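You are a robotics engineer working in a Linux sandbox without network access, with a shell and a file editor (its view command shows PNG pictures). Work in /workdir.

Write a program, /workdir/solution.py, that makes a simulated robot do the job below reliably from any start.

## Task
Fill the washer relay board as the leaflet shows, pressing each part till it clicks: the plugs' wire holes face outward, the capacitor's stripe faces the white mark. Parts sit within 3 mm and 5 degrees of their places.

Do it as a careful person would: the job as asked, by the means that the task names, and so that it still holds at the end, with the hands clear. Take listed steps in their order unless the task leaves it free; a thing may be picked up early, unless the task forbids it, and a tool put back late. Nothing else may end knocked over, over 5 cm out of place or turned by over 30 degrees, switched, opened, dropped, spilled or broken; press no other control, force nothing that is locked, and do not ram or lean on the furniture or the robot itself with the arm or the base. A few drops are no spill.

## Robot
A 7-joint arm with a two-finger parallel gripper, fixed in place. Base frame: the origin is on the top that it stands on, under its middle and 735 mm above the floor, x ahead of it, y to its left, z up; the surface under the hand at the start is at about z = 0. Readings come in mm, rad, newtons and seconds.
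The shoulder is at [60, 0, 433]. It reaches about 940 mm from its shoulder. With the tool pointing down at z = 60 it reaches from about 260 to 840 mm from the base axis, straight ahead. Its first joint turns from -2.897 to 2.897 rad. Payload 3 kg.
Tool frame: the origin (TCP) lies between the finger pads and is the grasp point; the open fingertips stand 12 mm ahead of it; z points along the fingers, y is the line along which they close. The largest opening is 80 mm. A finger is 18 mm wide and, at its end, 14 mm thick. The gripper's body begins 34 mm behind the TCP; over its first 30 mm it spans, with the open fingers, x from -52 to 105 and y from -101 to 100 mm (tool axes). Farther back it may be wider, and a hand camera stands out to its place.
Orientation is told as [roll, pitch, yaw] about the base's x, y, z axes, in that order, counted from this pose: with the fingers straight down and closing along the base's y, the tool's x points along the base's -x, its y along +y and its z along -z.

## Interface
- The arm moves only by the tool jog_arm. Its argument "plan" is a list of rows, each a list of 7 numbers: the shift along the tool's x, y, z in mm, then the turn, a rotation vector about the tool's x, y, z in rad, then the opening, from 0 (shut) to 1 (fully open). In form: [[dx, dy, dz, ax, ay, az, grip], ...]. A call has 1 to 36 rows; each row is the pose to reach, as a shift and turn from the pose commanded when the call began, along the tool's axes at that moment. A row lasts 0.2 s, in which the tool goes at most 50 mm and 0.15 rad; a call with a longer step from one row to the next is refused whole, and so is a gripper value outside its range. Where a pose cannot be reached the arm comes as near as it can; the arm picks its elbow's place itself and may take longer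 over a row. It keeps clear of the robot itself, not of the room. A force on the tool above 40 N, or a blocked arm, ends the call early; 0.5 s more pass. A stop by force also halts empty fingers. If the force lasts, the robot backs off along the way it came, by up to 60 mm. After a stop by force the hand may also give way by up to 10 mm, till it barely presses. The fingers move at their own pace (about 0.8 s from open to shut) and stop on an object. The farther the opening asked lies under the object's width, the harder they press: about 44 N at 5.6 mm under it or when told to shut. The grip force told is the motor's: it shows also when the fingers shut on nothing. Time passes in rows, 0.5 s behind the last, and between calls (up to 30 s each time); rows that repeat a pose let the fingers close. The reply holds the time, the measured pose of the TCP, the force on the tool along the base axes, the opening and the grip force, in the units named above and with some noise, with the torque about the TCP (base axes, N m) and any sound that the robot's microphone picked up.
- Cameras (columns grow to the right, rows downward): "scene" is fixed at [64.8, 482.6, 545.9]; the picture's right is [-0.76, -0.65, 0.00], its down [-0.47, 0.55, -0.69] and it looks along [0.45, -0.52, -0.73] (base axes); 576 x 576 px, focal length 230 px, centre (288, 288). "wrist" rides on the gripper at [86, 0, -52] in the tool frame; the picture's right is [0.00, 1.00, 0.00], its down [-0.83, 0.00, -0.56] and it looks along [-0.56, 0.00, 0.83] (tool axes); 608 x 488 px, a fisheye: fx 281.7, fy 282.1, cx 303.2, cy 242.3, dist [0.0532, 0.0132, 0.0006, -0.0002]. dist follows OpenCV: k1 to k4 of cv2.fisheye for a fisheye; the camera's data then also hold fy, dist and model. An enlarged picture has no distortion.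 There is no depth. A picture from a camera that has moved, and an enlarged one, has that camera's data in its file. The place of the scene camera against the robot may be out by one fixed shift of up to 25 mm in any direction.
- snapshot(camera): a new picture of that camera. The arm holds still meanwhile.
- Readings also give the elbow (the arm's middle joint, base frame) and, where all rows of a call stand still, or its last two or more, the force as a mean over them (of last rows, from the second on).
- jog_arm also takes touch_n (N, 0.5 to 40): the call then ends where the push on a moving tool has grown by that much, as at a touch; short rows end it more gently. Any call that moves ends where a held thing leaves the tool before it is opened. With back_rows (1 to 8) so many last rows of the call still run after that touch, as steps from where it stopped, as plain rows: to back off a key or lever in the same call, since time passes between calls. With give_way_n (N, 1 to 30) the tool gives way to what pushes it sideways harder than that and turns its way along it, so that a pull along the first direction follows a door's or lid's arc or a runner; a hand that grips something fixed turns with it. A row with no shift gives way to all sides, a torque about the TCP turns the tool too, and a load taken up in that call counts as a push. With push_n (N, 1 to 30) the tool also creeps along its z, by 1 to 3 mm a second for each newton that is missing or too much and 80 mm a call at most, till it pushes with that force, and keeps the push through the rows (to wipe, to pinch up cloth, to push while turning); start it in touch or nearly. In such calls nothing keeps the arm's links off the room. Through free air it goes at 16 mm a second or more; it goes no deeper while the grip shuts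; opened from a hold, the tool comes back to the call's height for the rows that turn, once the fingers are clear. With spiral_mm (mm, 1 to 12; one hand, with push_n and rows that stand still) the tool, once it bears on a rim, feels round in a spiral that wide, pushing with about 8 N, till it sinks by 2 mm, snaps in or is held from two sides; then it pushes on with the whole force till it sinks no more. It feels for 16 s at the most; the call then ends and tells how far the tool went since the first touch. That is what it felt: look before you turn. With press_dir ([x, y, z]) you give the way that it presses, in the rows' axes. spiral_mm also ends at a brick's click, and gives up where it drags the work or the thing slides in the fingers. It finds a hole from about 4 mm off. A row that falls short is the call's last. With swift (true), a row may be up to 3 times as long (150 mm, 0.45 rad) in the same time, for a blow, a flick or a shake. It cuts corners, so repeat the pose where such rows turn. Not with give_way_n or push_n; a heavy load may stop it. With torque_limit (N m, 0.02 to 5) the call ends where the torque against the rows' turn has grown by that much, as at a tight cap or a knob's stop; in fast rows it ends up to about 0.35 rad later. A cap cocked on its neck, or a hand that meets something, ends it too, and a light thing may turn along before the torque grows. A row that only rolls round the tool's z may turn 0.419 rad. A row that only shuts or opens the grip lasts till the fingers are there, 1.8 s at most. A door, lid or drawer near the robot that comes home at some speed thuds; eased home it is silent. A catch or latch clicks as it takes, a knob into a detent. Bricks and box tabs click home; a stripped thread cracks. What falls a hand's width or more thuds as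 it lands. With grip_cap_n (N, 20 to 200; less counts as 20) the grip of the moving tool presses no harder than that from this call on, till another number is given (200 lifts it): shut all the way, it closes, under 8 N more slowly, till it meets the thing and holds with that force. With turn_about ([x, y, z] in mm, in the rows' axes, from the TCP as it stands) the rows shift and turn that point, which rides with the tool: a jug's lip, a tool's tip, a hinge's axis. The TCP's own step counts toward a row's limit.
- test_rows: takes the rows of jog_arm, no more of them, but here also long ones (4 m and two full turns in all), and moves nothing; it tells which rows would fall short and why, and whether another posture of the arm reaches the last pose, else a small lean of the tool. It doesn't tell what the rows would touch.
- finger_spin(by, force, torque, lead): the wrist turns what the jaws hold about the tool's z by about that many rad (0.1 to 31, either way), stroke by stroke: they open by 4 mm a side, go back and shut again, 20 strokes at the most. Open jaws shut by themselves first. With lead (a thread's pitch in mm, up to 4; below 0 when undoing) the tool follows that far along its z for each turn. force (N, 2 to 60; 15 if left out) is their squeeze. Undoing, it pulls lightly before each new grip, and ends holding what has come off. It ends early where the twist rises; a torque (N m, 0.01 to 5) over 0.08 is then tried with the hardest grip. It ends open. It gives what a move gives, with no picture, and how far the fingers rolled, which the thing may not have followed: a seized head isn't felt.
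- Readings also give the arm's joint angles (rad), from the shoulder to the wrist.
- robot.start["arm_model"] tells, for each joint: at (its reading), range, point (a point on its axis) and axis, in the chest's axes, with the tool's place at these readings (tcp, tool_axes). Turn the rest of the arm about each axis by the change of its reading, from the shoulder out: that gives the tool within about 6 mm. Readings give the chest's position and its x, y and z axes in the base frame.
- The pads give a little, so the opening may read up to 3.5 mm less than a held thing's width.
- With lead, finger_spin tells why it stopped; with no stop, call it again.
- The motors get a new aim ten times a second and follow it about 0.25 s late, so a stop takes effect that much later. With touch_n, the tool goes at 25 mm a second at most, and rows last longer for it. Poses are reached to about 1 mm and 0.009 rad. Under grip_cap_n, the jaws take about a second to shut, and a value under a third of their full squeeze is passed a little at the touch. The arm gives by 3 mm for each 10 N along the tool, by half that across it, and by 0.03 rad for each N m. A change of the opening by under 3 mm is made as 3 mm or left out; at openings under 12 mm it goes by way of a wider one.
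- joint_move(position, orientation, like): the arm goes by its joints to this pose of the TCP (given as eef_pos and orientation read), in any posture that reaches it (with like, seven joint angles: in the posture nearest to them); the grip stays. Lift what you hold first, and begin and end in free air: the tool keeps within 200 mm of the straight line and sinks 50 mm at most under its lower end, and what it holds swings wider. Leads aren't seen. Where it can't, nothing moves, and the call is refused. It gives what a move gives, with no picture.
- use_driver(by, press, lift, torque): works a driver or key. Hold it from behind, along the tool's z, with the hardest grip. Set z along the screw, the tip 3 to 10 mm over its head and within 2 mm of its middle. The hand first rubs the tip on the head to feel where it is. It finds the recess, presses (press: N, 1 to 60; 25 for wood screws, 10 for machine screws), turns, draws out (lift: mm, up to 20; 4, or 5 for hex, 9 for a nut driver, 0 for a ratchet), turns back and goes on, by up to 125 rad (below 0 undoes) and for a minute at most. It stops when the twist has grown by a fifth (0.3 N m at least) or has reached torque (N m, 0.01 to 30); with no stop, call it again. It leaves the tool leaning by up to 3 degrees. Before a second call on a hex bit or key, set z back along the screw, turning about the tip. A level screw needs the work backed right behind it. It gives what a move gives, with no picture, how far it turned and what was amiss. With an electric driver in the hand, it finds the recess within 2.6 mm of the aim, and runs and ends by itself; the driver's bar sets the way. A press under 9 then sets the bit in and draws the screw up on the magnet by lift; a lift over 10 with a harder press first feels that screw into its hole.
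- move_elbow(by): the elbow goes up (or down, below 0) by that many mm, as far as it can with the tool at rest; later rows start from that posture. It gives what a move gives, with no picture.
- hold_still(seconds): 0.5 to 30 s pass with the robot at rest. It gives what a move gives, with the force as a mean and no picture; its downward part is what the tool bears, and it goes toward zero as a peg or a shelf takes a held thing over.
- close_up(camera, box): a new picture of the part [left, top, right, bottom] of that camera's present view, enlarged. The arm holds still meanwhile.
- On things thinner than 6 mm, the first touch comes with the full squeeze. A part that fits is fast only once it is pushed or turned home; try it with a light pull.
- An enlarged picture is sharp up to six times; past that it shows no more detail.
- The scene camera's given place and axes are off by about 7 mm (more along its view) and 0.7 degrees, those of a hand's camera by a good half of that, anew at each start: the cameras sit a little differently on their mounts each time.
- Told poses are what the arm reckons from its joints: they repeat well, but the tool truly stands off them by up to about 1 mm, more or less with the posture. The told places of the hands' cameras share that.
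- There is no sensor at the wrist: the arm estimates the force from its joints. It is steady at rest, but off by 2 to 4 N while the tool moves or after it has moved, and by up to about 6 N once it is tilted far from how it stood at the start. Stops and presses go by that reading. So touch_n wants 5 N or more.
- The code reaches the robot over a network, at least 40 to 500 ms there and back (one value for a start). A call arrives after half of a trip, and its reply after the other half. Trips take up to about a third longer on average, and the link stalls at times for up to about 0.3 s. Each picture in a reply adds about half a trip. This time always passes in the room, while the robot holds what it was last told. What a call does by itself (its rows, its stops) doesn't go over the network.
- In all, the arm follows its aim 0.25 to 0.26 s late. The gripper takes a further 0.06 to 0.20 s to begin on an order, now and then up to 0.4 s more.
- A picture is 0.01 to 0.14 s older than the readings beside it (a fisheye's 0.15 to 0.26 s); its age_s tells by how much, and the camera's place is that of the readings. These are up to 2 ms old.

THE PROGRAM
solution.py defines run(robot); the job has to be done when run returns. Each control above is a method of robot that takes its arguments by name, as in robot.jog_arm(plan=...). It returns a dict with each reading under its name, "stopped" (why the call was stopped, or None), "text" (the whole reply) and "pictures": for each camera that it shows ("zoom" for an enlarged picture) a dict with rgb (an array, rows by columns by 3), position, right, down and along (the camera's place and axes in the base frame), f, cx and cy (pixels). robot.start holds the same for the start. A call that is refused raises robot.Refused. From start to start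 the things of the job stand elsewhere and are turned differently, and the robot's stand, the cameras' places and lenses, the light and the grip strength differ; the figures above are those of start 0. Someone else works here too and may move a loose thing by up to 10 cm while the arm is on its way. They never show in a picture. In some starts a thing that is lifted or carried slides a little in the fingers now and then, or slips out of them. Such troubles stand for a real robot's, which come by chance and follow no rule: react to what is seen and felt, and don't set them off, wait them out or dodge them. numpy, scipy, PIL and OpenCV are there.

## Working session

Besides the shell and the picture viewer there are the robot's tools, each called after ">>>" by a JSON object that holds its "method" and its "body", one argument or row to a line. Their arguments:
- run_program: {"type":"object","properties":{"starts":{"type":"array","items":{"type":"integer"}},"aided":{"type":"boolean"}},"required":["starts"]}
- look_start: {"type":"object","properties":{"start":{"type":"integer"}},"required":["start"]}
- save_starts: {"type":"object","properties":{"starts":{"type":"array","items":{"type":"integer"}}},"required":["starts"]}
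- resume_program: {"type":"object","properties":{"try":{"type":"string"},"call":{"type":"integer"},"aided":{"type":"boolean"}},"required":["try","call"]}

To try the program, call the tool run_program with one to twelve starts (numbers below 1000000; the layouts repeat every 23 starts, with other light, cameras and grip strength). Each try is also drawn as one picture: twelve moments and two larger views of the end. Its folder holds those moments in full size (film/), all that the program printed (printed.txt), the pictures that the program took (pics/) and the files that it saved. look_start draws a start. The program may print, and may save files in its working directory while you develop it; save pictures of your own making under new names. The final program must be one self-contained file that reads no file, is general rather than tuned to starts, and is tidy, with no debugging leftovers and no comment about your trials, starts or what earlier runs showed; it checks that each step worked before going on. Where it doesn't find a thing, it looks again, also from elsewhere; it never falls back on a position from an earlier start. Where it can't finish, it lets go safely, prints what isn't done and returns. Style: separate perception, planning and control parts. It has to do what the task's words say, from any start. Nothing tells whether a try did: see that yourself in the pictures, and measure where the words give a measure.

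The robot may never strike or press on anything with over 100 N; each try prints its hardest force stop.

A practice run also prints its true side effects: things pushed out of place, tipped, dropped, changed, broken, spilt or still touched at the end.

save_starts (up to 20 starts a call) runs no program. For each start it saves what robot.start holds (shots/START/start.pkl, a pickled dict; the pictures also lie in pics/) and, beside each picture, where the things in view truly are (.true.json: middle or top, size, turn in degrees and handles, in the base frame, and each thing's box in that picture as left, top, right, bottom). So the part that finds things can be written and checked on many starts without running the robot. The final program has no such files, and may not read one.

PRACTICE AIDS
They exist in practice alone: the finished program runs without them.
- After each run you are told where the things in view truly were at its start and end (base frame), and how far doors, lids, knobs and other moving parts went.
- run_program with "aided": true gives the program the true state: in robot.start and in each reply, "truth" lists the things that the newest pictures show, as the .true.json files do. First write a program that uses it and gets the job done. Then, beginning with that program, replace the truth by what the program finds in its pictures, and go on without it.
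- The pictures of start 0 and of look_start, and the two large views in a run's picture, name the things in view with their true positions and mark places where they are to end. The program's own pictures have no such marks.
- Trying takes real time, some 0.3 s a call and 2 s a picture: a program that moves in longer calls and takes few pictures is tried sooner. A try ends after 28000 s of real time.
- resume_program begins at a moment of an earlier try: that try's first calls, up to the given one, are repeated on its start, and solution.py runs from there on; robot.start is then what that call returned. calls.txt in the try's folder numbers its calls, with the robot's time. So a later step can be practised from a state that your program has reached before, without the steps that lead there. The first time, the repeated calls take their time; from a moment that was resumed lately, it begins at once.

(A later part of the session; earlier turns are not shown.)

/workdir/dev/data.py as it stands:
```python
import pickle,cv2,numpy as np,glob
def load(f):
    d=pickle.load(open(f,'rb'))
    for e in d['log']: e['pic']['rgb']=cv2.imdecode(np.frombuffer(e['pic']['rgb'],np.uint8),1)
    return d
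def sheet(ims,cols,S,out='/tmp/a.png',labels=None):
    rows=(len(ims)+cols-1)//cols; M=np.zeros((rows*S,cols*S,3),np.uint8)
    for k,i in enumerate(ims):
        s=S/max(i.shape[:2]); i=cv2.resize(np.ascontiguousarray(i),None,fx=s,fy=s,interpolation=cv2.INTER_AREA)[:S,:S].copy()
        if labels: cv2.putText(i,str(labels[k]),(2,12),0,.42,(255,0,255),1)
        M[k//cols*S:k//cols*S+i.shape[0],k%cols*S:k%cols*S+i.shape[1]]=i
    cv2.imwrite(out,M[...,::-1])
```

>>> {"method": "run_program", "body": {
  "starts": [299,300,301,302,303,304,305,306,307,308,309,310]
}}

```text
start 299: the program ran to its end; ended at 2269 s after 1268 calls; force stops 0; side effects: none; picture: runs/023_start299/film.png
truly, at the start (base frame, mm): small transformer middle [62.0, 306.0, 22.0], turned -45.0 degrees; can capacitor middle [393.0, 18.0, 18.0], turned 61.0 degrees; heat sink middle [98.0, 272.0, 17.0], turned -152.0 degrees; heater relay middle [457.0, -131.0, 16.0], turned -10.0 degrees; cube relay middle [153.0, 306.0, 8.0], turned 158.0 degrees; cube relay middle [-10.0, 332.0, 11.0], turned -154.0 degrees; cube relay middle [398.0, -125.0, 17.0], turned 77.0 degrees; round buzzer middle [101.0, 350.0, 8.0], turned -19.0 degrees; fuse carrier middle [380.0, -100.0, 18.0], turned 45.0 degrees; red terminal plug middle [451.0, -208.0, 7.0], turned -64.0 degrees; white terminal plug middle [-29.0, 298.0, 7.0], turned -137.0 degrees; blue terminal plug middle [398.0, -52.0, 16.0], turned -136.0 degrees; relay board leaflet middle [655.0, 54.0, 133.0], turned -33.0 degrees; yellow towel middle [598.0, -232.0, 24.0], its own corners [[551.0, -160.0, 3.0], [655.0, -183.0, 5.0], [727.0, -315.0, 13.0], [569.0, -170.0, 40.0]], 24% lying open; washer relay board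 middle [244.0, 81.0, 22.0], turned -45.0 degrees; relay fixture plate middle [244.0, 81.0, 13.0], turned -45.0 degrees
truly, at the end (base frame, mm): small transformer middle [226.0, 153.0, 35.0], turned -44.0 degrees; can capacitor middle [263.0, 121.0, 37.0], turned -44.0 degrees; heat sink middle [294.0, 91.0, 35.0], turned -44.0 degrees; heater relay middle [330.0, 57.0, 33.0], turned -44.0 degrees; cube relay middle [423.0, 447.0, 10.0], turned -175.0 degrees; cube relay middle [202.0, 124.0, 33.0], turned 137.0 degrees; cube relay middle [234.0, 93.0, 33.0], turned -44.0 degrees; round buzzer middle [233.0, 389.0, 8.0], turned -19.0 degrees; fuse carrier middle [391.0, -98.0, 18.0], turned 46.0 degrees; red terminal plug middle [362.0, -290.0, 7.0], turned -170.0 degrees; white terminal plug middle [-29.0, 298.0, 7.0], turned -137.0 degrees; blue terminal plug middle [408.0, -49.0, 16.0], turned -135.0 degrees; washer relay board middle [251.0, 80.0, 22.0], turned -44.0 degrees; relay fixture plate middle [251.0, 80.0, 13.0], turned -44.0 degrees; relay board leaflet middle [655.0, 54.0, 133.0], turned -33.0 degrees
Trouble: the cube relay isn't as it was.
Trouble: the cube relay isn't as it was.
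Trouble: the fingers didn't close on the cube relay as they should.
Trouble: the arm didn't get there (the held thing left the tool; the commanded pose is now the measured one).
Trouble: there is no way to take the cube relay.
Trouble: there is no way to take the cube relay.
Trouble: there is no way to take the cube relay.
Trouble: there is no way to take the cube relay.
Trouble: there is no way to take the cube relay.
Trouble: there is no way to take the cube relay.
Trouble: there is no way to take the cube relay.
Trouble: there is no way to take the cube relay.
Trouble: there is no way to take the cube relay.
Trouble: there is no way to take the cube relay.
Trouble: there is no way to take the cube relay.
Trouble: there is no way to take the cube relay.
Trouble: there is no way to take the cube relay.
Trouble: there is no way to take the cube relay.
Trouble: there is no way to take the cube relay.
Trouble: there is no way to take the cube relay.
Trouble: there is no way to take the cube relay.
Not done: K3, F1, BZ, J3, J2, J1

start 300: the program ran to its end; ended at 2141 s after 1139 calls; force stops 0; side effects: none; picture: runs/023_start300/film.png
truly, at the start (base frame, mm): small transformer middle [44.0, 330.0, 22.0], turned 128.0 degrees; can capacitor middle [313.0, 40.0, 18.0], turned 131.0 degrees; heat sink middle [-75.0, 330.0, 12.0], turned -156.0 degrees; heater relay middle [418.0, -146.0, 16.0], turned -81.0 degrees; cube relay middle [117.0, 251.0, 20.0], turned 135.0 degrees; cube relay middle [71.0, 297.0, 20.0], turned 135.0 degrees; cube relay middle [369.0, -75.0, 17.0], turned 39.0 degrees; round buzzer middle [110.0, 346.0, 8.0], turned 123.0 degrees; fuse carrier middle [474.0, -78.0, 15.0], turned 16.0 degrees; red terminal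 plug middle [410.0, -97.0, 16.0], turned 21.0 degrees; white terminal plug middle [-29.0, 375.0, 7.0], turned -132.0 degrees; blue terminal plug middle [311.0, -55.0, 16.0], turned -76.0 degrees; yellow towel middle [562.0, -197.0, 24.0], its own corners [[516.0, -125.0, 3.0], [619.0, -148.0, 5.0], [692.0, -280.0, 13.0], [534.0, -134.0, 40.0]], 24% lying open; relay board leaflet middle [660.0, 113.0, 133.0], turned -55.0 degrees; insulating tape middle [806.0, -311.0, 235.0], turned 45.0 degrees
truly, at the end (base frame, mm): small transformer middle [44.0, 336.0, 22.0], turned 129.0 degrees; can capacitor middle [505.0, -418.0, 9.0], turned -75.0 degrees; heat sink middle [-94.0, 320.0, 8.0], turned 166.0 degrees; heater relay middle [423.0, -136.0, 16.0], turned -79.0 degrees; cube relay middle [117.0, 258.0, 20.0], turned 135.0 degrees; cube relay middle [71.0, 304.0, 20.0], turned 135.0 degrees; cube relay middle [373.0, -65.0, 17.0], turned 40.0 degrees; round buzzer middle [284.0, 425.0, 8.0], turned 123.0 degrees; fuse carrier middle [478.0, -67.0, 15.0], turned 17.0 degrees; red terminal plug middle [414.0, -87.0, 16.0], turned 22.0 degrees; white terminal plug middle [369.0, 338.0, 7.0], turned -132.0 degrees; blue terminal plug middle [315.0, -46.0, 16.0], turned -75.0 degrees; washer relay board middle [210.0, 125.0, 22.0], turned -45.0 degrees; relay fixture plate middle [210.0, 125.0, 13.0], turned -45.0 degrees
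Trouble: the white plug isn't as it was.
Trouble: the heat sink isn't as it was.
Trouble: the capacitor didn't come up.
Trouble: the arm didn't get there (the held thing left the tool; the commanded pose is now the measured one).
Trouble: there is no way to take the capacitor.
Trouble: there is no way to take the capacitor.
Trouble: there is no way to take the capacitor.
Trouble: there is no way to take the capacitor.
Trouble: there is no way to take the capacitor.
Trouble: there is no way to take the capacitor.
Trouble: there is no way to take the capacitor.
Trouble: there is no way to take the capacitor.
Trouble: there is no way to take the capacitor.
Trouble: there is no way to take the capacitor.
Trouble: there is no way to take the capacitor.
Trouble: there is no way to take the capacitor.
Trouble: there is no way to take the capacitor.
Trouble: there is no way to take the capacitor.
Trouble: there is no way to take the capacitor.
Trouble: there is no way to take the capacitor.
Trouble: there is no way to take the capacitor.
Not done: C1, T1, K4, HS, K1, K2, K3, F1, BZ, J3, J2, J1

start 301: the program ran to its end; ended at 1645 s after 1076 calls; force stops 0; side effects: none; picture: runs/023_start301/film.png
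truly, at the start (base frame, mm): small transformer middle [493.0, 164.0, 22.0], turned -131.0 degrees; can capacitor middle [220.0, -134.0, 18.0], turned -40.0 degrees; heat sink middle [547.0, 184.0, 17.0], turned -40.0 degrees; heater relay middle [50.0, -255.0, 16.0], turned 141.0 degrees; cube relay middle [507.0, 70.0, 17.0], turned -46.0 degrees; cube relay middle [515.0, 205.0, 17.0], turned -161.0 degrees; cube relay middle [159.0, -229.0, 17.0], turned 2.0 degrees; round buzzer middle [384.0, 104.0, 17.0], turned 45.0 degrees; fuse carrier middle [111.0, -156.0, 15.0], turned 163.0 degrees; red terminal plug middle [102.0, -262.0, 16.0], turned 71.0 degrees; white terminal plug middle [488.0, 230.0, 16.0], turned 22.0 degrees; blue terminal plug middle [166.0, -145.0, 16.0], turned 10.0 degrees; relay board leaflet middle [292.0, -445.0, 133.0], turned -118.0 degrees; yellow towel middle [-20.0, -386.0, 24.0], its own corners [[52.0, -339.0, 3.0], [29.0, -443.0, 5.0], [-103.0, -515.0, 13.0], [43.0, -357.0, 40.0]], 24% lying open; insulating tape middle [-134.0, -629.0, 235.0], turned -45.0 degrees
truly, at the end (base frame, mm): small transformer middle [369.0, -10.0, 35.0], turned -134.0 degrees; can capacitor middle [337.0, -46.0, 37.0], turned -134.0 degrees; heat sink middle [307.0, -77.0, 35.0], turned -134.0 degrees; heater relay middle [272.0, -113.0, 33.0], turned 46.0 degrees; cube relay middle [278.0, -50.0, 33.0], turned 46.0 degrees; cube relay middle [341.0, 15.0, 33.0], turned 46.0 degrees; cube relay middle [309.0, -17.0, 33.0], turned -134.0 degrees; round buzzer middle [244.0, -84.0, 30.0], turned 0.0 degrees; fuse carrier middle [315.0, 46.0, 31.0], turned 46.0 degrees; red terminal plug middle [283.0, 13.0, 32.0], turned -134.0 degrees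; white terminal plug middle [252.0, -19.0, 32.0], turned -134.0 degrees; blue terminal plug middle [218.0, -54.0, 32.0], turned -134.0 degrees; washer relay board middle [296.0, -34.0, 22.0], turned -134.0 degrees; relay fixture plate middle [296.0, -33.0, 13.0], turned -134.0 degrees; relay board leaflet middle [292.0, -445.0, 133.0], turned -118.0 degrees
Trouble: the arm didn't get there (the held thing left the tool; the commanded pose is now the measured one).
The board is filled.

start 302: the program ran to its end; ended at 1693 s after 1001 calls; force stops 0; side effects: none; picture: runs/023_start302/film.png
truly, at the start (base frame, mm): small transformer middle [7.0, 348.0, 14.0], turned -146.0 degrees; can capacitor middle [381.0, 22.0, 18.0], turned -170.0 degrees; heat sink middle [30.0, 273.0, 17.0], turned 59.0 degrees; heater relay middle [462.0, -191.0, 11.0], turned 44.0 degrees; cube relay middle [130.0, 321.0, 13.0], turned 165.0 degrees; cube relay middle [106.0, 262.0, 20.0], turned 135.0 degrees; cube relay middle [479.0, -52.0, 17.0], turned -51.0 degrees; round buzzer middle [113.0, 360.0, 8.0], turned 144.0 degrees; fuse carrier middle [420.0, -86.0, 15.0], turned 86.0 degrees; red terminal plug middle [426.0, -146.0, 19.0], turned -135.0 degrees; white terminal plug middle [-56.0, 275.0, 7.0], turned 174.0 degrees; blue terminal plug middle [349.0, -40.0, 16.0], turned 108.0 degrees; relay board leaflet middle [662.0, 58.0, 133.0], turned -41.0 degrees; washer relay board middle [244.0, 81.0, 22.0], turned -45.0 degrees; relay fixture plate middle [244.0, 81.0, 13.0], turned -45.0 degrees
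truly, at the end (base frame, mm): small transformer middle [228.0, 159.0, 35.0], turned 130.0 degrees; can capacitor middle [260.0, 123.0, 37.0], turned -51.0 degrees; heat sink middle [288.0, 89.0, 35.0], turned 130.0 degrees; heater relay middle [320.0, 52.0, 33.0], turned -51.0 degrees; cube relay middle [229.0, 98.0, 33.0], turned 130.0 degrees; cube relay middle [200.0, 133.0, 33.0], turned 130.0 degrees; cube relay middle [257.0, 64.0, 33.0], turned -50.0 degrees; round buzzer middle [288.0, 27.0, 30.0], turned 31.0 degrees; fuse carrier middle [167.0, 111.0, 31.0], turned -51.0 degrees; red terminal plug middle [196.0, 75.0, 32.0], turned -50.0 degrees; white terminal plug middle [224.0, 41.0, 32.0], turned -50.0 degrees; blue terminal plug middle [255.0, 4.0, 32.0], turned -50.0 degrees; washer relay board middle [244.0, 84.0, 22.0], turned -50.0 degrees; relay fixture plate middle [243.0, 84.0, 13.0], turned -50.0 degrees; relay board leaflet middle [662.0, 58.0, 133.0], turned -41.0 degrees
Trouble: the fingers didn't close on the heater relay as they should.
The board is filled.

start 303: the program ran to its end; ended at 1511 s after 923 calls; force stops 0; side effects: none; picture: runs/023_start303/film.png
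truly, at the start (base frame, mm): small transformer middle [260.0, 173.0, 22.0], turned -90.0 degrees; can capacitor middle [372.0, -453.0, 9.0], turned -47.0 degrees; heat sink middle [164.0, 233.0, 14.0], turned 24.0 degrees; heater relay middle [98.0, -509.0, 7.0], turned 21.0 degrees; cube relay middle [269.0, 110.0, 17.0], turned -118.0 degrees; cube relay middle [252.0, 241.0, 8.0], turned -126.0 degrees; cube relay middle [260.0, -340.0, 20.0], turned 90.0 degrees; round buzzer middle [198.0, 45.0, 17.0], turned 90.0 degrees; fuse carrier middle [208.0, -330.0, 15.0], turned -48.0 degrees; red terminal plug middle [193.0, -428.0, 16.0], turned -176.0 degrees; white terminal plug middle [213.0, 205.0, 16.0], turned 180.0 degrees; blue terminal plug middle [307.0, -334.0, 16.0], turned 77.0 degrees
truly, at the end (base frame, mm): small transformer middle [266.0, -47.0, 35.0], turned -90.0 degrees; can capacitor middle [268.0, -95.0, 37.0], turned -89.0 degrees; heat sink middle [268.0, -139.0, 35.0], turned -90.0 degrees; heater relay middle [268.0, -188.0, 33.0], turned 90.0 degrees; cube relay middle [228.0, -139.0, 33.0], turned 90.0 degrees; cube relay middle [228.0, -94.0, 33.0], turned -90.0 degrees; cube relay middle [228.0, -49.0, 33.0], turned 90.0 degrees; round buzzer middle [228.0, -187.0, 30.0], turned 27.0 degrees; fuse carrier middle [188.0, -45.0, 31.0], turned -90.0 degrees; red terminal plug middle [188.0, -91.0, 32.0], turned -90.0 degrees; white terminal plug middle [188.0, -135.0, 32.0], turned -90.0 degrees; blue terminal plug middle [188.0, -184.0, 32.0], turned -90.0 degrees; washer relay board middle [230.0, -115.0, 22.0], turned -90.0 degrees; relay fixture plate middle [230.0, -115.0, 13.0], turned -90.0 degrees; relay board leaflet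 middle [547.0, -345.0, 133.0], turned -86.0 degrees
The board is filled.

start 304: the program ran to its end; ended at 2217 s after 1113 calls; force stops 0; side effects: none; picture: runs/023_start304/film.png
truly, at the start (base frame, mm): small transformer middle [213.0, 174.0, 22.0], turned 176.0 degrees; can capacitor middle [249.0, -300.0, 18.0], turned -13.0 degrees; heat sink middle [198.0, 110.0, 22.0], turned 0.0 degrees; heater relay middle [170.0, -400.0, 16.0], turned -131.0 degrees; cube relay middle [298.0, 137.0, 17.0], turned 129.0 degrees; cube relay middle [254.0, 138.0, 17.0], turned 107.0 degrees; cube relay middle [280.0, -374.0, 17.0], turned -2.0 degrees; round buzzer middle [198.0, 45.0, 17.0], turned 90.0 degrees; fuse carrier middle [222.0, -367.0, 15.0], turned -25.0 degrees; red terminal plug middle [263.0, -446.0, 16.0], turned 88.0 degrees; white terminal plug middle [191.0, 238.0, 7.0], turned 101.0 degrees; blue terminal plug middle [268.0, -243.0, 16.0], turned 170.0 degrees; yellow towel middle [259.0, -587.0, 24.0], its own corners [[277.0, -503.0, 3.0], [333.0, -593.0, 5.0], [291.0, -737.0, 13.0], [282.0, -522.0, 40.0]], 24% lying open; washer relay board middle [230.0, -115.0, 22.0], turned -90.0 degrees; relay fixture plate middle [230.0, -115.0, 13.0], turned -90.0 degrees; relay board leaflet middle [493.0, -479.0, 133.0], turned -97.0 degrees
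truly, at the end (base frame, mm): small transformer middle [269.0, -45.0, 35.0], turned 90.0 degrees; can capacitor middle [272.0, -93.0, 37.0], turned -89.0 degrees; heat sink middle [272.0, -137.0, 35.0], turned 90.0 degrees; heater relay middle [273.0, -186.0, 33.0], turned -89.0 degrees; cube relay middle [231.0, -48.0, 33.0], turned -90.0 degrees; cube relay middle [232.0, -138.0, 33.0], turned 91.0 degrees; cube relay middle [232.0, -93.0, 33.0], turned -89.0 degrees; round buzzer middle [233.0, -186.0, 30.0], turned -174.0 degrees; fuse carrier middle [191.0, -44.0, 31.0], turned -89.0 degrees; red terminal plug middle [192.0, -90.0, 32.0], turned -89.0 degrees; white terminal plug middle [192.0, -134.0, 32.0], turned -90.0 degrees; blue terminal plug middle [193.0, -183.0, 32.0], turned -90.0 degrees; washer relay board middle [234.0, -114.0, 22.0], turned -89.0 degrees; relay fixture plate middle [234.0, -114.0, 13.0], turned -89.0 degrees; relay board leaflet middle [493.0, -479.0, 133.0], turned -97.0 degrees
Trouble: the arm didn't get there (the held thing left the tool; the commanded pose is now the measured one).
Trouble: the arm didn't get there (the held thing left the tool; the commanded pose is now the measured one).
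Trouble: the arm didn't get there (the held thing left the tool; the commanded pose is now the measured one).
The board is filled.

start 305: the program ran to its end; ended at 2066 s after 1393 calls; force stops 0; side effects: none; picture: runs/023_start305/film.png
truly, at the start (base frame, mm): small transformer middle [26.0, 342.0, 22.0], turned -45.0 degrees; can capacitor middle [460.0, -10.0, 15.0], turned 44.0 degrees; heat sink middle [27.0, 253.0, 22.0], turned 45.0 degrees; heater relay middle [427.0, -97.0, 16.0], turned -164.0 degrees; cube relay middle [117.0, 251.0, 20.0], turned 135.0 degrees; cube relay middle [71.0, 297.0, 20.0], turned 135.0 degrees; cube relay middle [459.0, -57.0, 17.0], turned 118.0 degrees; round buzzer middle [75.0, 376.0, 8.0], turned 154.0 degrees; fuse carrier middle [373.0, -74.0, 15.0], turned 13.0 degrees; red terminal plug middle [403.0, -225.0, 7.0], turned 26.0 degrees; white terminal plug middle [-107.0, 309.0, 7.0], turned -62.0 degrees; blue terminal plug middle [351.0, 65.0, 16.0], turned 172.0 degrees; relay board leaflet middle [632.0, 85.0, 133.0], turned -61.0 degrees; washer relay board middle [209.0, 117.0, 22.0], turned -45.0 degrees; relay fixture plate middle [209.0, 117.0, 13.0], turned -45.0 degrees; yellow towel middle [562.0, -197.0, 24.0], its own corners [[516.0, -125.0, 3.0], [619.0, -148.0, 5.0], [692.0, -280.0, 13.0], [534.0, -134.0, 40.0]], 24% lying open
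truly, at the end (base frame, mm): small transformer middle [196.0, 197.0, 35.0], turned -48.0 degrees; can capacitor middle [230.0, 163.0, 37.0], turned -47.0 degrees; heat sink middle [260.0, 131.0, 35.0], turned -48.0 degrees; heater relay middle [293.0, 95.0, 33.0], turned -48.0 degrees; cube relay middle [169.0, 170.0, 33.0], turned 133.0 degrees; cube relay middle [200.0, 137.0, 33.0], turned 132.0 degrees; cube relay middle [230.0, 104.0, 33.0], turned 132.0 degrees; round buzzer middle [263.0, 68.0, 30.0], turned 165.0 degrees; fuse carrier middle [137.0, 146.0, 31.0], turned -47.0 degrees; red terminal plug middle [168.0, 112.0, 32.0], turned -48.0 degrees; white terminal plug middle [198.0, 80.0, 32.0], turned -48.0 degrees; blue terminal plug middle [231.0, 44.0, 32.0], turned -47.0 degrees; washer relay board middle [215.0, 123.0, 22.0], turned -48.0 degrees; relay fixture plate middle [215.0, 122.0, 13.0], turned -48.0 degrees; relay board leaflet middle [632.0, 85.0, 133.0], turned -61.0 degrees
Trouble: the fuse carrier isn't as it was.
Trouble: the blue plug isn't as it was.
Trouble: the white plug isn't as it was.
Trouble: socket J2 isn't where it was.
Trouble: socket J2 isn't where it was.
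Trouble: socket J2 isn't where it was.
Trouble: socket J2 isn't where it was.
Trouble: socket J2 isn't where it was.
Trouble: socket J2 isn't where it was.
Trouble: socket J2 isn't where it was.
Trouble: socket J2 isn't where it was.
Trouble: the white plug isn't as it was.
Trouble: the white plug isn't as it was.
Trouble: socket J2 isn't where it was.
Trouble: socket J2 isn't where it was.
Trouble: socket J2 isn't where it was.
The board is filled.

start 306: the program ran to its end; ended at 1293 s after 794 calls; force stops 0; side effects: none; picture: runs/023_start306/film.png
truly, at the start (base frame, mm): small transformer middle [260.0, 173.0, 22.0], turned -90.0 degrees; can capacitor middle [278.0, -284.0, 18.0], turned 16.0 degrees; heat sink middle [198.0, 110.0, 22.0], turned 0.0 degrees; heater relay middle [260.0, -405.0, 20.0], turned 0.0 degrees; cube relay middle [324.0, 118.0, 12.0], turned -46.0 degrees; cube relay middle [260.0, 110.0, 20.0], turned 90.0 degrees; cube relay middle [210.0, -371.0, 17.0], turned 175.0 degrees; round buzzer middle [300.0, 167.0, 17.0], turned 90.0 degrees; fuse carrier middle [304.0, -396.0, 15.0], turned -122.0 degrees; red terminal plug middle [221.0, -436.0, 16.0], turned -122.0 degrees; white terminal plug middle [193.0, 214.0, 16.0], turned -34.0 degrees; blue terminal plug middle [167.0, -294.0, 16.0], turned 134.0 degrees; yellow towel middle [259.0, -587.0, 24.0], its own corners [[277.0, -503.0, 3.0], [333.0, -593.0, 5.0], [291.0, -737.0, 13.0], [282.0, -522.0, 40.0]], 24% lying open; relay board leaflet middle [503.0, -399.0, 133.0], turned -86.0 degrees; washer relay board middle [230.0, -115.0, 22.0], turned -90.0 degrees
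truly, at the end (base frame, mm): small transformer middle [266.0, -47.0, 35.0], turned -90.0 degrees; can capacitor middle [268.0, -95.0, 37.0], turned -90.0 degrees; heat sink middle [268.0, -139.0, 35.0], turned 90.0 degrees; heater relay middle [268.0, -188.0, 33.0], turned -90.0 degrees; cube relay middle [228.0, -139.0, 33.0], turned -90.0 degrees; cube relay middle [228.0, -49.0, 33.0], turned 91.0 degrees; cube relay middle [228.0, -94.0, 33.0], turned -90.0 degrees; round buzzer middle [228.0, -187.0, 30.0], turned -30.0 degrees; fuse carrier middle [188.0, -45.0, 31.0], turned 90.0 degrees; red terminal plug middle [188.0, -91.0, 32.0], turned -90.0 degrees; white terminal plug middle [188.0, -135.0, 32.0], turned -90.0 degrees; blue terminal plug middle [188.0, -184.0, 32.0], turned -90.0 degrees; washer relay board middle [230.0, -115.0, 22.0], turned -90.0 degrees; relay fixture plate middle [230.0, -115.0, 13.0], turned -90.0 degrees; relay board leaflet middle [503.0, -399.0, 133.0], turned -86.0 degrees
The board is filled.

start 307: the program ran to its end; ended at 1495 s after 955 calls; force stops 0; side effects: none; picture: runs/023_start307/film.png
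truly, at the start (base frame, mm): small transformer middle [257.0, 216.0, 22.0], turned 87.0 degrees; can capacitor middle [153.0, -304.0, 18.0], turned -73.0 degrees; heat sink middle [239.0, 173.0, 17.0], turned 91.0 degrees; heater relay middle [260.0, -455.0, 14.0], turned -90.0 degrees; cube relay middle [286.0, 99.0, 17.0], turned 90.0 degrees; cube relay middle [212.0, 231.0, 12.0], turned -132.0 degrees; cube relay middle [247.0, -337.0, 17.0], turned 7.0 degrees; round buzzer middle [335.0, 151.0, 8.0], turned -85.0 degrees; fuse carrier middle [230.0, -390.0, 15.0], turned -26.0 degrees; red terminal plug middle [206.0, -444.0, 16.0], turned -28.0 degrees; white terminal plug middle [198.0, 170.0, 19.0], turned -90.0 degrees; blue terminal plug middle [159.0, -266.0, 16.0], turned -169.0 degrees; relay board leaflet middle [548.0, -352.0, 133.0], turned -94.0 degrees; washer relay board middle [230.0, -115.0, 22.0], turned -90.0 degrees; relay fixture plate middle [230.0, -115.0, 13.0], turned -90.0 degrees
truly, at the end (base frame, mm): small transformer middle [266.0, -47.0, 35.0], turned 90.0 degrees; can capacitor middle [268.0, -95.0, 37.0], turned -91.0 degrees; heat sink middle [268.0, -139.0, 35.0], turned 90.0 degrees; heater relay middle [268.0, -188.0, 33.0], turned -90.0 degrees; cube relay middle [228.0, -139.0, 33.0], turned -90.0 degrees; cube relay middle [228.0, -49.0, 33.0], turned -90.0 degrees; cube relay middle [228.0, -94.0, 33.0], turned -90.0 degrees; round buzzer middle [228.0, -187.0, 30.0], turned 174.0 degrees; fuse carrier middle [188.0, -45.0, 31.0], turned -90.0 degrees; red terminal plug middle [188.0, -91.0, 32.0], turned -90.0 degrees; white terminal plug middle [188.0, -135.0, 32.0], turned -90.0 degrees; blue terminal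 plug middle [188.0, -184.0, 32.0], turned -90.0 degrees; washer relay board middle [230.0, -115.0, 22.0], turned -90.0 degrees; relay fixture plate middle [230.0, -115.0, 13.0], turned -90.0 degrees; relay board leaflet middle [548.0, -352.0, 133.0], turned -94.0 degrees
Trouble: the fingers met something on their way to the capacitor.
The board is filled.

start 308: the program ran to its end; ended at 1324 s after 824 calls; force stops 0; side effects: none; picture: runs/023_start308/film.png
truly, at the start (base frame, mm): small transformer middle [250.0, 219.0, 22.0], turned -161.0 degrees; can capacitor middle [198.0, -303.0, 18.0], turned -72.0 degrees; heat sink middle [177.0, 235.0, 12.0], turned -11.0 degrees; heater relay middle [260.0, -405.0, 20.0], turned 0.0 degrees; cube relay middle [260.0, 45.0, 20.0], turned 90.0 degrees; cube relay middle [230.0, 164.0, 17.0], turned 163.0 degrees; cube relay middle [303.0, -385.0, 17.0], turned 12.0 degrees; round buzzer middle [299.0, 115.0, 17.0], turned 4.0 degrees; fuse carrier middle [179.0, -357.0, 15.0], turned 128.0 degrees; red terminal plug middle [209.0, -414.0, 16.0], turned -3.0 degrees; white terminal plug middle [198.0, 170.0, 19.0], turned -90.0 degrees; blue terminal plug middle [132.0, -295.0, 10.0], turned 66.0 degrees; washer relay board middle [230.0, -115.0, 22.0], turned -90.0 degrees; relay fixture plate middle [230.0, -115.0, 13.0], turned -90.0 degrees
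truly, at the end (base frame, mm): small transformer middle [266.0, -47.0, 35.0], turned 90.0 degrees; can capacitor middle [268.0, -95.0, 37.0], turned -90.0 degrees; heat sink middle [268.0, -139.0, 35.0], turned 91.0 degrees; heater relay middle [268.0, -188.0, 33.0], turned -90.0 degrees; cube relay middle [228.0, -49.0, 33.0], turned 90.0 degrees; cube relay middle [228.0, -94.0, 33.0], turned 91.0 degrees; cube relay middle [228.0, -139.0, 33.0], turned -90.0 degrees; round buzzer middle [228.0, -187.0, 30.0], turned -52.0 degrees; fuse carrier middle [188.0, -45.0, 31.0], turned -90.0 degrees; red terminal plug middle [188.0, -91.0, 32.0], turned -90.0 degrees; white terminal plug middle [188.0, -135.0, 32.0], turned -90.0 degrees; blue terminal plug middle [188.0, -184.0, 32.0], turned -90.0 degrees; washer relay board middle [230.0, -115.0, 22.0], turned -90.0 degrees; relay fixture plate middle [230.0, -115.0, 13.0], turned -90.0 degrees; relay board leaflet middle [481.0, -420.0, 133.0], turned -85.0 degrees
Trouble: the cube relay didn't come up.
Trouble: the place for the white plug isn't free.
The board is filled.

start 309: the program ran to its end; ended at 1216 s after 828 calls; force stops 0; side effects: none; picture: runs/023_start309/film.png
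truly, at the start (base frame, mm): small transformer middle [260.0, 73.0, 22.0], turned -90.0 degrees; can capacitor middle [330.0, -565.0, 9.0], turned -33.0 degrees; heat sink middle [188.0, 99.0, 17.0], turned 92.0 degrees; heater relay middle [221.0, -518.0, 16.0], turned -45.0 degrees; cube relay middle [260.0, -55.0, 20.0], turned 90.0 degrees; cube relay middle [260.0, 10.0, 20.0], turned 90.0 degrees; cube relay middle [181.0, -472.0, 17.0], turned -115.0 degrees; round buzzer middle [198.0, -55.0, 17.0], turned 90.0 degrees; fuse carrier middle [198.0, -440.0, 18.0], turned 0.0 degrees; red terminal plug middle [181.0, -539.0, 16.0], turned -58.0 degrees; white terminal plug middle [222.0, 88.0, 16.0], turned -10.0 degrees; blue terminal plug middle [170.0, -399.0, 16.0], turned 123.0 degrees; relay board leaflet middle [516.0, -533.0, 133.0], turned -107.0 degrees; washer relay board middle [230.0, -215.0, 22.0], turned -90.0 degrees; relay fixture plate middle [230.0, -215.0, 13.0], turned -90.0 degrees
truly, at the end (base frame, mm): small transformer middle [266.0, -147.0, 35.0], turned -90.0 degrees; can capacitor middle [268.0, -195.0, 37.0], turned -90.0 degrees; heat sink middle [268.0, -239.0, 35.0], turned 90.0 degrees; heater relay middle [268.0, -288.0, 33.0], turned -90.0 degrees; cube relay middle [228.0, -149.0, 33.0], turned 90.0 degrees; cube relay middle [228.0, -194.0, 33.0], turned 90.0 degrees; cube relay middle [228.0, -239.0, 33.0], turned -90.0 degrees; round buzzer middle [228.0, -287.0, 30.0], turned 71.0 degrees; fuse carrier middle [188.0, -145.0, 31.0], turned 90.0 degrees; red terminal plug middle [188.0, -191.0, 32.0], turned -90.0 degrees; white terminal plug middle [188.0, -235.0, 32.0], turned -90.0 degrees; blue terminal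 plug middle [188.0, -284.0, 32.0], turned -90.0 degrees; washer relay board middle [230.0, -215.0, 22.0], turned -90.0 degrees; relay fixture plate middle [230.0, -215.0, 13.0], turned -90.0 degrees; relay board leaflet middle [516.0, -533.0, 133.0], turned -107.0 degrees
Trouble: the buzzer didn't come up.
The board is filled.

start 310: the program ran to its end; ended at 1298 s after 889 calls; force stops 0; side effects: none; picture: runs/023_start310/film.png
truly, at the start (base frame, mm): small transformer middle [260.0, 173.0, 22.0], turned -90.0 degrees; can capacitor middle [275.0, -249.0, 18.0], turned 28.0 degrees; heat sink middle [198.0, 110.0, 22.0], turned 0.0 degrees; heater relay middle [61.0, -470.0, 7.0], turned -11.0 degrees; cube relay middle [303.0, 104.0, 17.0], turned -149.0 degrees; cube relay middle [260.0, 110.0, 20.0], turned 90.0 degrees; cube relay middle [254.0, -363.0, 17.0], turned -67.0 degrees; round buzzer middle [198.0, 45.0, 17.0], turned 90.0 degrees; fuse carrier middle [297.0, -344.0, 15.0], turned -178.0 degrees; red terminal plug middle [181.0, -466.0, 7.0], turned 26.0 degrees; white terminal plug middle [212.0, 180.0, 16.0], turned 26.0 degrees; blue terminal plug middle [177.0, -287.0, 16.0], turned 136.0 degrees; washer relay board middle [230.0, -115.0, 22.0], turned -90.0 degrees; relay board leaflet middle [530.0, -390.0, 133.0], turned -85.0 degrees; relay fixture plate middle [230.0, -115.0, 13.0], turned -90.0 degrees
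truly, at the end (base frame, mm): small transformer middle [266.0, -47.0, 35.0], turned 90.0 degrees; can capacitor middle [268.0, -95.0, 37.0], turned -90.0 degrees; heat sink middle [268.0, -139.0, 35.0], turned 90.0 degrees; heater relay middle [268.0, -188.0, 33.0], turned 89.0 degrees; cube relay middle [228.0, -139.0, 33.0], turned 90.0 degrees; cube relay middle [228.0, -49.0, 33.0], turned 90.0 degrees; cube relay middle [228.0, -94.0, 33.0], turned -90.0 degrees; round buzzer middle [228.0, -187.0, 30.0], turned 176.0 degrees; fuse carrier middle [188.0, -45.0, 31.0], turned -90.0 degrees; red terminal plug middle [188.0, -91.0, 32.0], turned -90.0 degrees; white terminal plug middle [188.0, -135.0, 32.0], turned -90.0 degrees; blue terminal plug middle [188.0, -184.0, 32.0], turned -90.0 degrees; washer relay board middle [230.0, -115.0, 22.0], turned -90.0 degrees; relay fixture plate middle [230.0, -115.0, 13.0], turned -90.0 degrees; relay board leaflet middle [530.0, -390.0, 133.0], turned -85.0 degrees
Trouble: the white plug didn't come up.
Trouble: the arm didn't get there (the held thing left the tool; the commanded pose is now the measured one).
The board is filled.
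```

```bash
cd /workdir; ls runs/023_start299 runs/023_start299/film; cat dev/lib.py
```

```text
runs/023_start299:
calls.txt
film
film.png
pics
printed.txt
solution.py

runs/023_start299/film:
00_0s.png
01_52s.png
02_132s.png
03_208s.png
04_342s.png
05_562s.png
06_791s.png
07_1026s.png
08_1264s.png
09_1559s.png
10_1921s.png
11_2269s.png
import sys,glob,time,pickle; sys.path.insert(0,'/workdir/dev')
from data import load,sheet
for _f in sorted(glob.glob('/workdir/src/*.py')): exec(compile(open(_f).read(),_f,'exec'))
exec(open('/workdir/dev/layouts.py').read())
BP={v[2]:flat_pose(*v[0],v[1]*DEG) for v in LAY.values()}
np.set_printoptions(precision=3,suppress=True,linewidth=170)
def dataset(k):
    d=load(f'/workdir/data/{k}.pkl'); lens=Lens(); V={}
    for e in d['log']:
        if e['tag']=='scene0': continue
        v=View(e['pic'],lens,e['tool'],e['open']); v.P=e['P']; v.true_tool=e['tool']; V.setdefault(e['tag'],[]).append(v)
    return V,lens,d['things']
def draw(view,pts,col=(255,0,255),im=None,up=1):
    im=cv2.resize(view.rgb,None,fx=up,fy=up,interpolation=cv2.INTER_CUBIC) if im is None else im
    for p in view.pixels(pts): 
        q=np.round((p+.5)*up-.5).astype(int)
        if 0<=q[0]<im.shape[1] and 0<=q[1]<im.shape[0]: im[q[1],q[0]]=col; im[q[1],q[0]-1]=col; im[q[1]-1,q[0]]=col
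    return im
def save(im,f='/tmp/a.png'): cv2.imwrite(f,np.ascontiguousarray(im[...,::-1]))
def cdataset(k):
    V,lens,th=dataset(k); lens.error,lens.balance,B=pickle.load(open('/workdir/data/cal.pkl','rb'))[k]
    return V,lens,th,B
NAMES={'small transformer':TRANSFORMER,'can capacitor':CAPACITOR,'heat sink':HEAT_SINK,'heater relay':HEATER_RELAY,'cube relay':CUBE_RELAY,'round buzzer':BUZZER,'fuse carrier':FUSE,'red terminal plug':RED_PLUG,'white terminal plug':WHITE_PLUG,'blue terminal plug':BLUE_PLUG}
def crop(v,P,r,S=96,im=None):
    c=v.pixels(np.array(P,float)); h=r*v.scale(np.array(P,float))
    M=np.array([[2*h/S,0,c[0]-h],[0,2*h/S,c[1]-h]])
    return cv2.warpAffine(v.rgb if im is None else im,M,(S,S),flags=cv2.WARP_INVERSE_MAP|cv2.INTER_LINEAR)
REAL=(0,1,2,3,4,6,9,14,17,20,21,22)
def scene_of(k):
    if k in REAL: return Trace(f'019_start{184+k}').scene(9999)[0]
    B,L,h,parts=pickle.load(open(f'/workdir/data/scene{k}.pkl','rb'))
    H=Heaps.__new__(Heaps); vars(H).update(h); H.distances=H.distances.astype(np.float32)
    S=Scene(B,leaflet_boxes(L),H); S.parts=[Part(KINDS[i],T,True,True,True) for i,T in parts]; return S
import json,os
def rundir(r): return r if os.path.isdir(r) else sorted(glob.glob(f'/workdir/runs/*{r}'))[-1]
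class Trace:
    def __init__(s,r):
        s.dir=rundir(r); d=pickle.load(open(s.dir+'/trace.pkl','rb')); s.log=d['log']; s.h=d['heaps']; s.wide=d.get('wide'); s.pics=None
    def heaps(s):
        H=Heaps.__new__(Heaps); H.to_map,h=s.h
        H.distances=depths(h if h.ndim==3 else MAP_LEVELS<h[...,None]); return H
    def picture(s,d):
        if s.pics is None: s.pics=[(f,json.load(open(f))) for f in sorted(glob.glob(s.dir+'/pics/*.json')) if 'true' not in f]
        f=min(s.pics,key=lambda p:np.abs(np.subtract(p[1]['position'],d['told'][:3,3])).sum()+10*np.abs(np.subtract(p[1]['along'],d['told'][:3,2])).sum()+abs(p[1].get('f',0)-d['focal'][0]))[0]
        return cv2.imread(f[:-5]+'.png')[...,::-1].copy()
    def un(s,x):
        if isinstance(x,tuple):
            if x[0]=='View':
                v=View.__new__(View); vars(v).update(x[1]); v.lens=Lens(); v.lens.error,v.lens.balance=x[1]['lens']; v.layers={}; v.rgb=s.picture(x[1]); return v
            if x[0]=='Kind': return KINDS[x[1]]
            if x[0]=='Socket': return SOCKETS[x[1]]
            if x[0]=='Box': return Box(x[1],x[2])
            if x[0]=='Part': return Part(**({'seen':True}|{k:(s.un(v) if k!='views' else []) for k,v in x[1].items()}))
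        if isinstance(x,list): return [s.un(y) for y in x]
        return x
    def calls(s,name,n=None): return [(e[0],s.un(e[2]),s.un(e[3])) for e in s.log if e[1]==name and (n is None or e[0] in np.ravel(n))]
    def scene(s,n):
        d=[e[2] for e in s.log if e[1]=='scene' and e[0]<=n][-1]
        S=Scene(d['home'],[],s.heaps()); S.board=d['board']; S.furniture=s.un(d['furniture']); S.parts=s.un(d['parts']); S.mishaps=d['failed']; S.kept_free=d['kept']; S.failed_pushes=d.get('pushes',[])
        return S,S.parts[d['part']],s.un(d['socket']),d['q'],d['w']
def show_fit(v,kind,T,S=200,r=28): return crop(v,T[:3,3],r,S,draw(v,apply(T,visible_wire(part_wire(kind))(v,T).points)))
```

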